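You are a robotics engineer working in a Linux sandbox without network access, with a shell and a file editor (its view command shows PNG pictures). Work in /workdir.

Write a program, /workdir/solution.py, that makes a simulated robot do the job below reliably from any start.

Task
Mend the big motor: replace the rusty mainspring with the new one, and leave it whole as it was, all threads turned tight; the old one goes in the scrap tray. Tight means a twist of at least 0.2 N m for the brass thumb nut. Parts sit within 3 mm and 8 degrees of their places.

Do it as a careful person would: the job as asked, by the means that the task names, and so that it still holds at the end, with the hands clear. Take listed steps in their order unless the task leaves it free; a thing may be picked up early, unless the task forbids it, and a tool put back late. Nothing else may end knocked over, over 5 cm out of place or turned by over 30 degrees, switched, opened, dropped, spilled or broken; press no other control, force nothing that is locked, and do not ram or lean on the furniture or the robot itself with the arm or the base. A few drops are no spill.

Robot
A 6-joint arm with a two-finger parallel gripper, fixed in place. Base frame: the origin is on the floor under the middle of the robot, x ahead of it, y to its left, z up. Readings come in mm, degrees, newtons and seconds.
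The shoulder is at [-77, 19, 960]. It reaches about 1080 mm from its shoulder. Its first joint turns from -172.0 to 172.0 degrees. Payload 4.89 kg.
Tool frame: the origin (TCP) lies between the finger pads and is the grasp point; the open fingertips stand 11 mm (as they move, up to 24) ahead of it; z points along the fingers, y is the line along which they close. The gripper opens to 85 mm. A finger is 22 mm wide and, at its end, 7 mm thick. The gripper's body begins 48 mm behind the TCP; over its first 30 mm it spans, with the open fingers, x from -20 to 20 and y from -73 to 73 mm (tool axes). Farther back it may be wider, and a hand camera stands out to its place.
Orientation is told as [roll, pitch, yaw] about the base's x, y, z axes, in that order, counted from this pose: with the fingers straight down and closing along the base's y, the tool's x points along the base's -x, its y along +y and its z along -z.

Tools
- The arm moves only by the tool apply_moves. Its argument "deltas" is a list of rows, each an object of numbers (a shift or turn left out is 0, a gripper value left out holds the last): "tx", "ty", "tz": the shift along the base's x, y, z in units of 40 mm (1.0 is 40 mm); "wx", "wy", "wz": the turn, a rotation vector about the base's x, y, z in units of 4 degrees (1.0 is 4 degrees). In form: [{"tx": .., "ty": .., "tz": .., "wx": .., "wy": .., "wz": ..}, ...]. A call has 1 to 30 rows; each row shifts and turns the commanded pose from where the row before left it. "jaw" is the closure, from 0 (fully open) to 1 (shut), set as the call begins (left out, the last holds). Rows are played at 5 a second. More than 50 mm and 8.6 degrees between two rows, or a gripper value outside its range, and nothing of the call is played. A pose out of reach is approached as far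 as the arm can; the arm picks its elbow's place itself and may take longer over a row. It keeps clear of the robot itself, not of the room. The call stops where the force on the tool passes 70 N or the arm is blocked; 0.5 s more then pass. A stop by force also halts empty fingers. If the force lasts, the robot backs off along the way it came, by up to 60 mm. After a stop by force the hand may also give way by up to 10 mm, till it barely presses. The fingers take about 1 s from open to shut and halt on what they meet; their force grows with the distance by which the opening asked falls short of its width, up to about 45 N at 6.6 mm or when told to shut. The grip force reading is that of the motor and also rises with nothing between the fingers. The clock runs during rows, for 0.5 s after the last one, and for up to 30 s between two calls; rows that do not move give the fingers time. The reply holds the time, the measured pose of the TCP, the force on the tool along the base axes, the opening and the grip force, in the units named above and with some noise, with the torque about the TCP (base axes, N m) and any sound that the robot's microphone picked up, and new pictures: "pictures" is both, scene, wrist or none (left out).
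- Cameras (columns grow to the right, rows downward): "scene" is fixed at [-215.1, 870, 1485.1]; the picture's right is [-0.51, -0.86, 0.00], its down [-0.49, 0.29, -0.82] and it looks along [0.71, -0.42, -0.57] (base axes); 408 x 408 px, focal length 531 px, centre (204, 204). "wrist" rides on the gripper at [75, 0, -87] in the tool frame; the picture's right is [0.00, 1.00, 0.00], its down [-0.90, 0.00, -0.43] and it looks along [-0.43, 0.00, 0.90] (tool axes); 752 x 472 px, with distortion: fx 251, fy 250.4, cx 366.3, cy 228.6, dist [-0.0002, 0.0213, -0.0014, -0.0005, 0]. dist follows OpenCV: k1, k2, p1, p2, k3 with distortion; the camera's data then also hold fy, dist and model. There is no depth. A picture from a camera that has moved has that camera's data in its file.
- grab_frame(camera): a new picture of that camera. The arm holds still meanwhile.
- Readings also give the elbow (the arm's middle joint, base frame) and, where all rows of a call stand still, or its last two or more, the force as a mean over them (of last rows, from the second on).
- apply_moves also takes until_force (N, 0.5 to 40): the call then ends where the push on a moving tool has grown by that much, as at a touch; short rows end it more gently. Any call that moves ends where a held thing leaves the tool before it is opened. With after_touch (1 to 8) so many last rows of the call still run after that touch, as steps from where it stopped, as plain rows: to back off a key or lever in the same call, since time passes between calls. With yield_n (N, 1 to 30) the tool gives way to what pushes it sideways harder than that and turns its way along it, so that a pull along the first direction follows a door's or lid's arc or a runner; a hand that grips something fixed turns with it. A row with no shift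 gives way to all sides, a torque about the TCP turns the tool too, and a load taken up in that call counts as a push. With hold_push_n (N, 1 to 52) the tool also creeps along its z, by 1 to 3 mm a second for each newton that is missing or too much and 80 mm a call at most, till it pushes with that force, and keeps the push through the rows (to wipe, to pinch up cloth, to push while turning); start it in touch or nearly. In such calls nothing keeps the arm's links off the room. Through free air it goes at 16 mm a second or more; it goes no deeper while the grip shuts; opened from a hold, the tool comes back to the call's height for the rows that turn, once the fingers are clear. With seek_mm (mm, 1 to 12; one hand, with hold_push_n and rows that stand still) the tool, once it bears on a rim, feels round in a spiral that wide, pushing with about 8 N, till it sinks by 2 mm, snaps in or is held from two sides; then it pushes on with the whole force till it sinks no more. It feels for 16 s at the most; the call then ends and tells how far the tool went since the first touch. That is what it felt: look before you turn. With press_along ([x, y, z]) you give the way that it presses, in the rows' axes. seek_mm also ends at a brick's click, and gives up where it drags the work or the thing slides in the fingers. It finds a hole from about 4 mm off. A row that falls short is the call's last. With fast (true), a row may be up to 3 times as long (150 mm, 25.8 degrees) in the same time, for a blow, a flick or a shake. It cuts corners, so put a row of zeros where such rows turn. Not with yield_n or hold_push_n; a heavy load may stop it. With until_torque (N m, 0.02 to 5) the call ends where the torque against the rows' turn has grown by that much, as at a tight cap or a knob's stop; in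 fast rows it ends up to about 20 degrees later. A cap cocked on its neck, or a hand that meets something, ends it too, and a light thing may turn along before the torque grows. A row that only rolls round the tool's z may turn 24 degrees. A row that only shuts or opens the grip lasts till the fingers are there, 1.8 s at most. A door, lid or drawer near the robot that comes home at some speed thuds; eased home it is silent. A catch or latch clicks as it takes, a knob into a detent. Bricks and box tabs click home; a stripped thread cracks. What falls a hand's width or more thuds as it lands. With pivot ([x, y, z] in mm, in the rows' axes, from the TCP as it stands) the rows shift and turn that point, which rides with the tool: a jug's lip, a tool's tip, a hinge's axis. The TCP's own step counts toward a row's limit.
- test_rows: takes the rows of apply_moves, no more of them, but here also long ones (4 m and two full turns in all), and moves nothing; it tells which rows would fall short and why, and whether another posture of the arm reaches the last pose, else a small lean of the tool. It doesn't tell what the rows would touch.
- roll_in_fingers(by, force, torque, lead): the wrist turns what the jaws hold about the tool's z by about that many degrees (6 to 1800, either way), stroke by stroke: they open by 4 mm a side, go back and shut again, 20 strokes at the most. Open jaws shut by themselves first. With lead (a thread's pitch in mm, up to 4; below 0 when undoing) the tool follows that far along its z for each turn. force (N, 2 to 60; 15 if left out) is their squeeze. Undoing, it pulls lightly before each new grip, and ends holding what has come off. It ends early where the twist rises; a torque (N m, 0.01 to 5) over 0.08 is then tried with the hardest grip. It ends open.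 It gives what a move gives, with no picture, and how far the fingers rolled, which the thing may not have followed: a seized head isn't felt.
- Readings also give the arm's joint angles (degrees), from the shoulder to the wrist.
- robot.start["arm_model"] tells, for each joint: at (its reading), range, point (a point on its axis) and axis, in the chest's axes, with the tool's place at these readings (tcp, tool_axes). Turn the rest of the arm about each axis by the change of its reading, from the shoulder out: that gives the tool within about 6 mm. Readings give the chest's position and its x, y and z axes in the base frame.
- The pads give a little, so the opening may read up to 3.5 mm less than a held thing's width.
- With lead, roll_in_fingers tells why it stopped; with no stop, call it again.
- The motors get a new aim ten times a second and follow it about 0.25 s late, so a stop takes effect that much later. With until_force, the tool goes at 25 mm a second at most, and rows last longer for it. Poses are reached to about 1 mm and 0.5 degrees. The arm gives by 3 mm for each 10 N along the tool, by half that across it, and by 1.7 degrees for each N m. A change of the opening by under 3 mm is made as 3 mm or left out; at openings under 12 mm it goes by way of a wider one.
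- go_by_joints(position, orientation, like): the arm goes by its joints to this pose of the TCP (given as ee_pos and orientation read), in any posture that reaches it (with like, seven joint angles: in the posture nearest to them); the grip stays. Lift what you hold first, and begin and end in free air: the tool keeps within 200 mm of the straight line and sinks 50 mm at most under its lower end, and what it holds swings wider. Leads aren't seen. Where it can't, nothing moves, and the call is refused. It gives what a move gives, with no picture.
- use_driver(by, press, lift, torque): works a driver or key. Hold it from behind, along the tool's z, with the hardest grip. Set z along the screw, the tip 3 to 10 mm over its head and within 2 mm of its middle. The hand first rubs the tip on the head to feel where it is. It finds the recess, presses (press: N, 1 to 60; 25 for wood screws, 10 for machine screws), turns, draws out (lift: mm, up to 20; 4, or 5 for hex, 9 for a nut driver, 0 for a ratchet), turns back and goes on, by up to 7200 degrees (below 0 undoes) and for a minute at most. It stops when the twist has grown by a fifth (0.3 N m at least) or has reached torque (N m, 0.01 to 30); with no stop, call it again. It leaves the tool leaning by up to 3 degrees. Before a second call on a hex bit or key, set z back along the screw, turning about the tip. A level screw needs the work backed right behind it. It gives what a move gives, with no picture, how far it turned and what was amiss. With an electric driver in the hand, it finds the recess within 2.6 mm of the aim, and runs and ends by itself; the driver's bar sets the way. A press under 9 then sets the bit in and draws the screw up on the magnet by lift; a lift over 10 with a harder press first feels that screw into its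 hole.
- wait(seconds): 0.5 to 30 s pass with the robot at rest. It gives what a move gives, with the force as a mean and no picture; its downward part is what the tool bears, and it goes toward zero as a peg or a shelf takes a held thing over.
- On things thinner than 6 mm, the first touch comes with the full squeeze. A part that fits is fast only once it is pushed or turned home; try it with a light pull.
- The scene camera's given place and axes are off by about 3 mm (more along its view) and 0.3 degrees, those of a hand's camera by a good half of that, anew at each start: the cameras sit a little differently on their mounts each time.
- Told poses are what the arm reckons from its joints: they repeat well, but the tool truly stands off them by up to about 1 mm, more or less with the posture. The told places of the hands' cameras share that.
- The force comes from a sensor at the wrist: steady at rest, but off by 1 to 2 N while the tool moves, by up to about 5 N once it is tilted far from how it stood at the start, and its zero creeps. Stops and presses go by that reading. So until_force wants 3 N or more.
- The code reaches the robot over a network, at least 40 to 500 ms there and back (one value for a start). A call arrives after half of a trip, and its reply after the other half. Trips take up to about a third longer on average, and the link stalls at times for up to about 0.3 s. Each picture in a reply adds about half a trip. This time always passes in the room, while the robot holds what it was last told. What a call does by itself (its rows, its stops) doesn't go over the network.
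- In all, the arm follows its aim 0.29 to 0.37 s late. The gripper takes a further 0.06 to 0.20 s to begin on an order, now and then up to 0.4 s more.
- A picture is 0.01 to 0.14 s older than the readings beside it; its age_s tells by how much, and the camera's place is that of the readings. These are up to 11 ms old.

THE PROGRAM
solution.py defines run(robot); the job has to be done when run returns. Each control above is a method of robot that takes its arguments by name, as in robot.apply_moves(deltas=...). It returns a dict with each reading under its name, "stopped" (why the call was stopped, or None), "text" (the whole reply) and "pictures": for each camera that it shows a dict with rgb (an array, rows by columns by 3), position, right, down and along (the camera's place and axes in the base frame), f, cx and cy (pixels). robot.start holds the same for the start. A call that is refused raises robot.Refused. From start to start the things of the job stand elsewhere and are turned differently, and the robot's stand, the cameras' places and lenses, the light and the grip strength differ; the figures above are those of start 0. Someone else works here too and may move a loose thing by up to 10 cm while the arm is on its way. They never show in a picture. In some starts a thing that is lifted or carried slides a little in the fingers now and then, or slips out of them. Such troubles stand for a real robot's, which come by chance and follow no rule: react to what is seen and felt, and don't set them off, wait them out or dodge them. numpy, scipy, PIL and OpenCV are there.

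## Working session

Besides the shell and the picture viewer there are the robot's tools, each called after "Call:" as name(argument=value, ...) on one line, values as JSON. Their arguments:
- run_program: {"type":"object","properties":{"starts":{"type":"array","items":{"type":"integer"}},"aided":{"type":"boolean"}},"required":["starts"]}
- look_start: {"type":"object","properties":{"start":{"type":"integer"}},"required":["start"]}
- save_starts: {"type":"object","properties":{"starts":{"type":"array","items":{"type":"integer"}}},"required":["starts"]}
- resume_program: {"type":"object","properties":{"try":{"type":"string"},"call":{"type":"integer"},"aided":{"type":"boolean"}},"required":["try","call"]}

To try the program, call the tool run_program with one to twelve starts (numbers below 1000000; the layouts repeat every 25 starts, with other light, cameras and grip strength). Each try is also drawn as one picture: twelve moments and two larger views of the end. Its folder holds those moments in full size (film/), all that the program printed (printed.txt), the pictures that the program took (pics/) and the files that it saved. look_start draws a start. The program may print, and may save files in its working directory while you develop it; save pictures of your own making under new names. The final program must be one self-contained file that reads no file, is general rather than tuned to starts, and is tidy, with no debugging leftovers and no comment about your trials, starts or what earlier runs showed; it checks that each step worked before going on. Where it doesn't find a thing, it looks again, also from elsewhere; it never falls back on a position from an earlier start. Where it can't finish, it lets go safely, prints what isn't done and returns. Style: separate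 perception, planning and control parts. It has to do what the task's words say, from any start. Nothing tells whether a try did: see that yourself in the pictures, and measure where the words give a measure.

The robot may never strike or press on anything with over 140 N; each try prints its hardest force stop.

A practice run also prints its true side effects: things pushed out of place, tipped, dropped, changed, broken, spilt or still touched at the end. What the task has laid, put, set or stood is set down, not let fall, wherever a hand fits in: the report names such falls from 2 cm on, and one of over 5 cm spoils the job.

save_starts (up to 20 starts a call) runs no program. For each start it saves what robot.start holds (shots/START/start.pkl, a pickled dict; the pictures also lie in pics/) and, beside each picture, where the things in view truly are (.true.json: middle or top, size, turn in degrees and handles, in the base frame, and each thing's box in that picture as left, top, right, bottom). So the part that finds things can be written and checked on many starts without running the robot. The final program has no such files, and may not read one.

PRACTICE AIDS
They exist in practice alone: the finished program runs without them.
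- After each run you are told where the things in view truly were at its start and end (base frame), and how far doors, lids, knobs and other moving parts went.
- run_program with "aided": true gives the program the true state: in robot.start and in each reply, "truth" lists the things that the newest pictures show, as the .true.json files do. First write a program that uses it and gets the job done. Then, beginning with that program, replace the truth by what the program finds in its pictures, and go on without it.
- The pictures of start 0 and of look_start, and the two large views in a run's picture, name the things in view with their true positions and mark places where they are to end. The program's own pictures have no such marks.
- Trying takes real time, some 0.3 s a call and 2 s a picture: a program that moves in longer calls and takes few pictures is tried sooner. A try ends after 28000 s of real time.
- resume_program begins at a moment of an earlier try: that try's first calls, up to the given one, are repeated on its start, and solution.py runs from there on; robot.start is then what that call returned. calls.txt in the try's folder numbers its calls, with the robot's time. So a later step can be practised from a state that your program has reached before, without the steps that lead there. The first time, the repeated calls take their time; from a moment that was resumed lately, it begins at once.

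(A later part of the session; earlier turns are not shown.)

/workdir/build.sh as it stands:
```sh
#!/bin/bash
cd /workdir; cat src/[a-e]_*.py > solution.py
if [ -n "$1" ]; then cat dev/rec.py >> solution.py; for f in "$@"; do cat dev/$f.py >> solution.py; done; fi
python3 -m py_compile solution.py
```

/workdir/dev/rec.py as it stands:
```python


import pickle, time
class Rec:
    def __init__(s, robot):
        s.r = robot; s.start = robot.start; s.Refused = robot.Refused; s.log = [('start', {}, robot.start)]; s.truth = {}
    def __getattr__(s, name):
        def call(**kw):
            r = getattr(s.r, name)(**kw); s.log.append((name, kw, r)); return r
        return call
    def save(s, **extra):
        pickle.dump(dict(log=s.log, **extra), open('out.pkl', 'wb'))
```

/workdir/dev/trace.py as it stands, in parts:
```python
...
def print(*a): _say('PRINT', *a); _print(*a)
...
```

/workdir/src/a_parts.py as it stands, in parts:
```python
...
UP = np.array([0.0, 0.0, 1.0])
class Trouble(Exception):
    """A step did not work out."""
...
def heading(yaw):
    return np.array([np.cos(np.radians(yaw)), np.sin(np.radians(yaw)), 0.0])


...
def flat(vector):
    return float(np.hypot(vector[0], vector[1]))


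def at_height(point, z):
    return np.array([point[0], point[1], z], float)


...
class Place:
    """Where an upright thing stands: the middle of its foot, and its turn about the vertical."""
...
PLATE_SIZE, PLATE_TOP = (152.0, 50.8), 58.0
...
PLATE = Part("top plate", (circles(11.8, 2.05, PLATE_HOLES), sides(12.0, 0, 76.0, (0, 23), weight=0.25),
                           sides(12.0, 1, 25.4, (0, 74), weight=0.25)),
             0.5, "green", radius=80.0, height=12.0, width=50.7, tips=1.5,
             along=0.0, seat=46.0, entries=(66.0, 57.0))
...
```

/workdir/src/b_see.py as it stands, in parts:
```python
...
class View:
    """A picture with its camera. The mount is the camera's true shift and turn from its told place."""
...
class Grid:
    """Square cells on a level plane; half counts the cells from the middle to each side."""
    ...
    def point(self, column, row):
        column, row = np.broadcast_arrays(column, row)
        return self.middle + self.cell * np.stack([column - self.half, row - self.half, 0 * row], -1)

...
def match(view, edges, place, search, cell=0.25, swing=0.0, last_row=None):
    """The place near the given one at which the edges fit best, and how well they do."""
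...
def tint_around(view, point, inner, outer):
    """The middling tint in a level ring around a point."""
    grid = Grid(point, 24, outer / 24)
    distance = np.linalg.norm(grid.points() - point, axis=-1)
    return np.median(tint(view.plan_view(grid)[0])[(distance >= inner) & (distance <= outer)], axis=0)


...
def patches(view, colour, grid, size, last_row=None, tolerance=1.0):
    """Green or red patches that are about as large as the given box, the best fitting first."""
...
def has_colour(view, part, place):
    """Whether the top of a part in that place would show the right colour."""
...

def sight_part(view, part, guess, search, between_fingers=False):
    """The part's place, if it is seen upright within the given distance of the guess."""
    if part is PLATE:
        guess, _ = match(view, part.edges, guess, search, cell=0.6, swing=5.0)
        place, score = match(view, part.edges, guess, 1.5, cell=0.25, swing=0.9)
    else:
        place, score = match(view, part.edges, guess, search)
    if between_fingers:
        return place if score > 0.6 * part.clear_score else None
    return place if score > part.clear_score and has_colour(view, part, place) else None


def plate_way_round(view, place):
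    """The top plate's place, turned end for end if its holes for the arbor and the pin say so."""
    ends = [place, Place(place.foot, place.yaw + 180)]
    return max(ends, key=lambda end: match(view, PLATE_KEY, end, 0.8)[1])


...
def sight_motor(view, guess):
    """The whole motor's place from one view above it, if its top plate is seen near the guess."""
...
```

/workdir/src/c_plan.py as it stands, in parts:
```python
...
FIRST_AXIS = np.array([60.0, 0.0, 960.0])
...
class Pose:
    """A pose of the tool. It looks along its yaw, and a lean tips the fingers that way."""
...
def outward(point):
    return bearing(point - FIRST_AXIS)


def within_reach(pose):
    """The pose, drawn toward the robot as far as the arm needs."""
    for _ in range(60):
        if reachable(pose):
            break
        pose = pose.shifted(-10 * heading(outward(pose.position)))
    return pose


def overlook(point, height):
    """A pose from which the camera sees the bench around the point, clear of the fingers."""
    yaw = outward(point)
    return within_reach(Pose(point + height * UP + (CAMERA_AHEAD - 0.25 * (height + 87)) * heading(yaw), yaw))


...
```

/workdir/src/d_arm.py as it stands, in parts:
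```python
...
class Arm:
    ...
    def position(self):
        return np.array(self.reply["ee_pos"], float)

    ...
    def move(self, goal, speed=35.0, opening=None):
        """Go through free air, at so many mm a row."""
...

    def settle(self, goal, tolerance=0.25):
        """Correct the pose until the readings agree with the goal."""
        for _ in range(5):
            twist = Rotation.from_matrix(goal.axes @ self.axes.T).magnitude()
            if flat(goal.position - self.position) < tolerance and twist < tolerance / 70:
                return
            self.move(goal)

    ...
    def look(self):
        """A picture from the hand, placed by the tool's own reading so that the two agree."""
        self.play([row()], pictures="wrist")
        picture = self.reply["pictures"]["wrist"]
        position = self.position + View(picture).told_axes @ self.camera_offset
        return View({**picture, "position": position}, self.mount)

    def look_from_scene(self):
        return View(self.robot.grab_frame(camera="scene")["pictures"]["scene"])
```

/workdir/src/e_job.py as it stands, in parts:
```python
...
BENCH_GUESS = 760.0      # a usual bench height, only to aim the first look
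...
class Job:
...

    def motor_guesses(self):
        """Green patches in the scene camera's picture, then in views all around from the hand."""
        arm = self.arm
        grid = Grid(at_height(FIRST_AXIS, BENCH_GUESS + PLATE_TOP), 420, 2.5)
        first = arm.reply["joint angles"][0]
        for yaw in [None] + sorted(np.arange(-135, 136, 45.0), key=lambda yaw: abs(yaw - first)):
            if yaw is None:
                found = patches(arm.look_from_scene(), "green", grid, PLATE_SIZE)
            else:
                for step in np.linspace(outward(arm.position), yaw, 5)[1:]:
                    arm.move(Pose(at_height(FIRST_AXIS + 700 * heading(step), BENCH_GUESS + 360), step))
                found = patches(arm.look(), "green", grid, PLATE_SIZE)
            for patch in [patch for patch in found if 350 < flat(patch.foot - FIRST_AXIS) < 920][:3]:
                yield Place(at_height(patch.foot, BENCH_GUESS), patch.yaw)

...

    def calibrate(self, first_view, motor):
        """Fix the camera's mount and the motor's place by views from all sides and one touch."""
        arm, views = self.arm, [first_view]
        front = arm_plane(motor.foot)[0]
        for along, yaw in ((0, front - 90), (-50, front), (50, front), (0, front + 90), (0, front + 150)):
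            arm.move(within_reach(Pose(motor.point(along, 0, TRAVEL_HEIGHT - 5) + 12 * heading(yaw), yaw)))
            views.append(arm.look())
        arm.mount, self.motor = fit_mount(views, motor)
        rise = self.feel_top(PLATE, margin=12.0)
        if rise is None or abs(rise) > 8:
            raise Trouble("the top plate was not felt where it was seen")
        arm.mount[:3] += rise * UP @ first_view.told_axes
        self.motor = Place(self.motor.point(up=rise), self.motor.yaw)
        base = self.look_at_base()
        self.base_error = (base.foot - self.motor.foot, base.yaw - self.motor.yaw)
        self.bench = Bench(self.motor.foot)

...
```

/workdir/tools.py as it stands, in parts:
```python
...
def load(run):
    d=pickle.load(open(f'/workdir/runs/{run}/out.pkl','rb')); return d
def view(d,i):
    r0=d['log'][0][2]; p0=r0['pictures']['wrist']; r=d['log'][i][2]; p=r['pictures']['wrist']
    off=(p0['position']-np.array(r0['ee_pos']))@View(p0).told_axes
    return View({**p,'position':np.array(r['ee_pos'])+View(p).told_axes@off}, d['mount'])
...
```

View /workdir/pics/a.png

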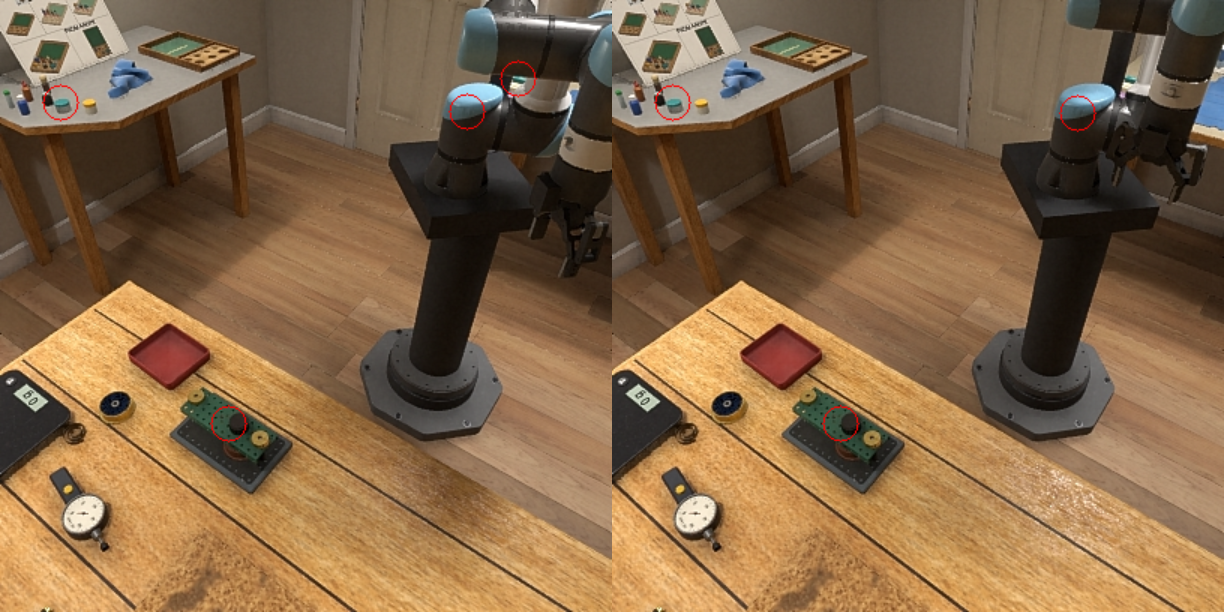

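```bash
cd /workdir
python - <<'E'
import re
p='/workdir/src/b_see.py'; s=open(p).read()
old=s[s.index("def sight_part("):s.index("def plate_way_round")]
new='''def fit_plate(view, guess):
    """The top plate's place and score. Its holes repeat, so the fit moves on while a neighbour is better."""
    for _ in range(10):
        before, (guess, _) = guess, match(view, PLATE.edges, guess, 20.0, cell=0.6, swing=5.0)
        if flat(guess.foot - before.foot) < 6:
            break
    return match(view, PLATE.edges, guess, 1.5, cell=0.25, swing=0.9)


def sight_part(view, part, guess, search, between_fingers=False):
    """The part's place, if it is seen upright near the guess."""
    place, score = fit_plate(view, guess) if part is PLATE else match(view, part.edges, guess, search)
    if between_fingers:
        return place if score > 0.6 * part.clear_score else None
    return place if score > part.clear_score and has_colour(view, part, place) else None


'''
s=s.replace(old,new)
open(p,'w').write(s)
E
cat > t5.py <<'E'
from tools import *
import time
d=load('017_start12')
for c,name,foot,yaw,search,r,sc in d['sights']:
    if name=='top plate':
        v=view(d,c); t=time.process_time(); p,s=fit_plate(v,Place(foot,yaw))
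        tr=[x for x in d['log'][c][2]['truth'] if x['name']=='green top plate'][0]
        print(c,'%.2f -> %.2f'%(sc,s),np.round(np.array(tr['centre'])-p.foot-6*UP,1),round(p.yaw,1),round(plate_way_round(v,p).yaw),tr['yaw'],'%.1fs'%(time.process_time()-t))
E
python t5.py
cat > t6.py <<'E'
from tools import *
grid = Grid(at_height(FIRST_AXIS, 760 + PLATE_TOP), 420, 2.5)
for s in range(25):
    st=pickle.load(open(f'shots/{s}/start.pkl','rb'))
    v=View(st['pictures']['scene'])
    ps=patches(v,'green',grid,PLATE_SIZE)
    out=[]
    for p in ps:
        ray=(p.foot-v.origin)[:2]; t=np.clip((FIRST_AXIS-v.origin)[:2]@ray/(ray@ray),0,1)
        out.append((round(flat(p.foot-FIRST_AXIS)),round(flat(v.origin[:2]+t*ray-FIRST_AXIS[:2])),tint_around(v,p.foot,0,25)[:2].round(2).tolist()))
    print(s,v.origin.round(),str(out).replace('00000','')[:200])
E
python t6.py | sed -E 's/([0-9]\.[0-9]{2})[0-9]+/\1/g'
```

```text
128 0.88 -> 0.88 [-1.2  1.4 -0.6] 315.0 315 -45.0 2.8s
298 0.88 -> 0.88 [-1.3  1.3 -0.6] 315.0 315 -45.0 2.7s
302 0.41 -> 0.74 [-0.3  1.  -0.6] 315.0 315 -45.0 4.9s
307 0.51 -> 0.87 [-0.6  1.3 -0.6] 315.0 315 -45.0 5.1s
310 0.49 -> 0.84 [-0.5  0.8 -0.6] 315.0 315 -45.0 4.1s
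313 0.46 -> 0.62 [-0.2  1.  -0.6] 315.0 315 -45.0 4.1s
315 0.45 -> 0.61 [-0.7  0.7 -0.8] -404.9 -405 -45.0 3.6s
319 0.36 -> 0.45 [-1.   0.4 -0.5] -404.9 -405 -45.0 4.4s
454 0.58 -> 0.88 [-0.7  1.4 -0.6] 315.0 315 -45.0 3.7s
457 0.56 -> 0.86 [-0.3  1.2 -0.6] 315.0 315 -45.0 3.3s
460 0.52 -> 0.68 [-0.3  1.3 -0.6] 315.0 315 -45.0 3.3s
462 0.51 -> 0.66 [-1.2  1.2 -0.4] -405.0 -405 -45.0 3.3s
466 0.41 -> 0.49 [-1.2  0.7 -0.6] -404.9 -405 -45.0 3.3s
603 0.63 -> 0.86 [-0.8  1.4 -0.6] 314.5 315 -45.0 3.3s
606 0.62 -> 0.89 [-0.6  1.1 -0.6] 494.6 675 -45.0 2.7s
613 0.60 -> 0.88 [-0.5  1.  -0.6] 494.6 675 -45.0 2.7s
615 0.58 -> 0.75 [-0.6  0.7 -1.3] -225.1 -45 -45.0 2.7s
619 0.32 -> 0.48 [-0.7  1.4 -1.3] -404.5 -224 136.0 2.7s
754 0.66 -> 0.90 [-0.4  1.7 -0.6] 315.7 496 136.0 2.8s
757 0.66 -> 0.88 [-0.1  1.2 -0.6] 315.7 496 136.0 2.8s
760 0.64 -> 0.85 [-0.3  1.3 -0.6] 315.7 496 136.0 2.9s
762 0.61 -> 0.83 [-1.1  1.5 -0.7] -404.3 -224 136.0 3.0s
766 0.46 -> 0.67 [-1.   1.3 -1. ] -404.3 -224 136.0 2.9s
899 0.89 -> 0.89 [-1.3  0.9 -0.6] 315.5 495 136.0 3.0s
905 0.87 -> 0.87 [-1.2  0.7 -0.6] 495.5 496 136.0 2.4s
908 0.84 -> 0.84 [-1.3  0.9 -0.6] 495.5 496 136.0 2.3s
910 0.84 -> 0.84 [-0.2  1.4 -0.8] -224.5 -224 136.0 2.2s
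914 0.56 -> 0.56 [-1.7  1.2 -0.7] -404.5 -405 -44.0 2.1s
0 [-215.  870. 1485.] [(862, 789, [-0.21, -0.18])]
1 [1187.  460. 1382.] [(872, 872, [-0.43, -0.28]), (563, 43, [-0.20, 0.01])]
2 [1000. 1025. 1326.] [(860, 860, [-0.23, -0.18]), (1051, 26, [-0.15, 0.02]), (387, 148, [-0.18, 0.01])]
3 [  -8.  554. 1542.] [(857, 559, [-0.21, -0.12]), (692, 519, [-0.11, -0.03]), (1371, 559, [-0.14, -0.07])]
4 [-170.  434. 1214.] [(739, 464, [-0.28, -0.20])]
5 [-293.  471. 1157.] [(769, 541, [-0.25, -0.28])]
6 [ 518. -268. 1400.] [(788, 483, [-0.38, -0.25]), (1320, 528, [-0.10, -0.09])]
7 [ 832. -285. 1367.] [(859, 689, [-0.43, -0.23])]
8 [ 608. 1114. 1525.] [(857, 857, [-0.30, -0.21]), (377, 4, [-0.17, 0.0]), (1177, 822, [-0.54, -0.03]), (684, 84, [-0.31, -0.05])]
9 [-290.  482. 1501.] [(815, 555, [-0.21, -0.23]), (1072, 459, [-0.21, 0.05]), (1343, 580, [-0.10, -0.10])]
10 [ 550. -158. 1536.] [(797, 500, [-0.41, -0.23]), (1343, 514, [-0.15, -0.07])]
11 [ 858. -171. 1363.] [(845, 713, [-0.41, -0.27])]
12 [-135.  674. 1331.] [(854, 685, [-0.27, -0.15])]
13 [  65.  525. 1578.] [(811, 525, [-0.15, -0.05])]
14 [ 766. -196. 1603.] [(748, 647, [-0.44, -0.20])]
15 [ 715. -168. 1435.] [(850, 629, [-0.37, -0.28])]
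16 [ 822.  -42. 1532.] [(847, 724, [-0.41, -0.23])]
17 [ 838. -281. 1367.] [(800, 694, [-0.49, -0.21])]
18 [ 427. 1158. 1339.] [(824, 824, [-0.36, -0.20]), (1401, 687, [-0.50, -0.37]), (1034, 703, [-0.56, -0.01]), (1087, 480, [-0.28, 
19 [ 691.  -55. 1589.] [(751, 602, [-0.40, -0.28])]
20 [ 726.  941. 1506.] [(807, 807, [-0.28, -0.18])]
21 [ 570.  -79. 1596.] [(798, 516, [-0.33, -0.27]), (1310, 516, [-0.07, -0.11])]
22 [ 779. -117. 1532.] [(799, 672, [-0.41, -0.25])]
23 [ -70.  359. 1439.] [(794, 382, [-0.20, -0.20]), (1300, 382, [-0.10, -0.07])]
24 [ 743.  991. 1413.] [(763, 763, [-0.30, -0.25])]
```

```bash
cd /workdir && python - <<'E'
p='/workdir/src/e_job.py'; s=open(p).read()
old=s[s.index("    def motor_guesses(self):"):s.index("    def calibrate(")]
new='''    def first_views(self):
        """The scene camera's picture, then views from the hand all around the robot."""
        arm, start = self.arm, outward(self.arm.position)
        yield arm.look_from_scene()
        for yaw in sorted(np.arange(-135, 136, 45.0), key=lambda yaw: abs(yaw - start)):
            arm.swing_to(Pose(at_height(FIRST_AXIS + 700 * heading(yaw), BENCH_GUESS + 360), yaw))
            yield arm.look()

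    def find_motor(self):
        arm = self.arm
        grid = Grid(at_height(FIRST_AXIS, BENCH_GUESS + PLATE_TOP), 420, 2.5)
        for wide_view in self.first_views():
            for patch in patches(wide_view, "green", grid, PLATE_SIZE):
                guess = Place(at_height(patch.foot, BENCH_GUESS), patch.yaw)
                if 450 < flat(guess.foot - FIRST_AXIS) < 930 and not behind_robot(guess.foot, wide_view.origin):
                    arm.swing_to(overlook(guess.foot, 280))
                    arm.move(overlook(guess.foot, 170), opening=85)
                    view = arm.look()
                    motor = sight_motor(view, guess)
                    if motor:
                        return view, motor
                    arm.move(overlook(guess.foot, 280))
        raise Trouble("the motor was not found")

'''
s=s.replace(old,new); open(p,'w').write(s)
p='/workdir/src/c_plan.py'; s=open(p).read()
s=s.replace('''def within_reach(pose):''','''def behind_robot(point, eye):
    """Whether the robot's own column stands in the line of sight to a point."""
    return min(flat(spot - FIRST_AXIS) for spot in np.linspace(eye, point, 50)) < 250


def within_reach(pose):''')
open(p,'w').write(s)
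p='/workdir/src/d_arm.py'; s=open(p).read()
s=s.replace('''    def settle(self''','''    def swing_to(self, goal):
        """Go to a pose high over the bench, round the robot's column if it lies far to one side."""
        first, last = outward(self.position), outward(goal.position)
        height = max(self.position[2], goal.position[2])
        for yaw in np.linspace(first, last, int(abs(last - first) / 50) + 2)[1:-1]:
            self.move(Pose(at_height(FIRST_AXIS + 650 * heading(yaw), height), yaw))
        self.move(goal)

    def settle(self''')
open(p,'w').write(s)
E
./build.sh trace && python -c "import solution"
```

```text
(no output)
```

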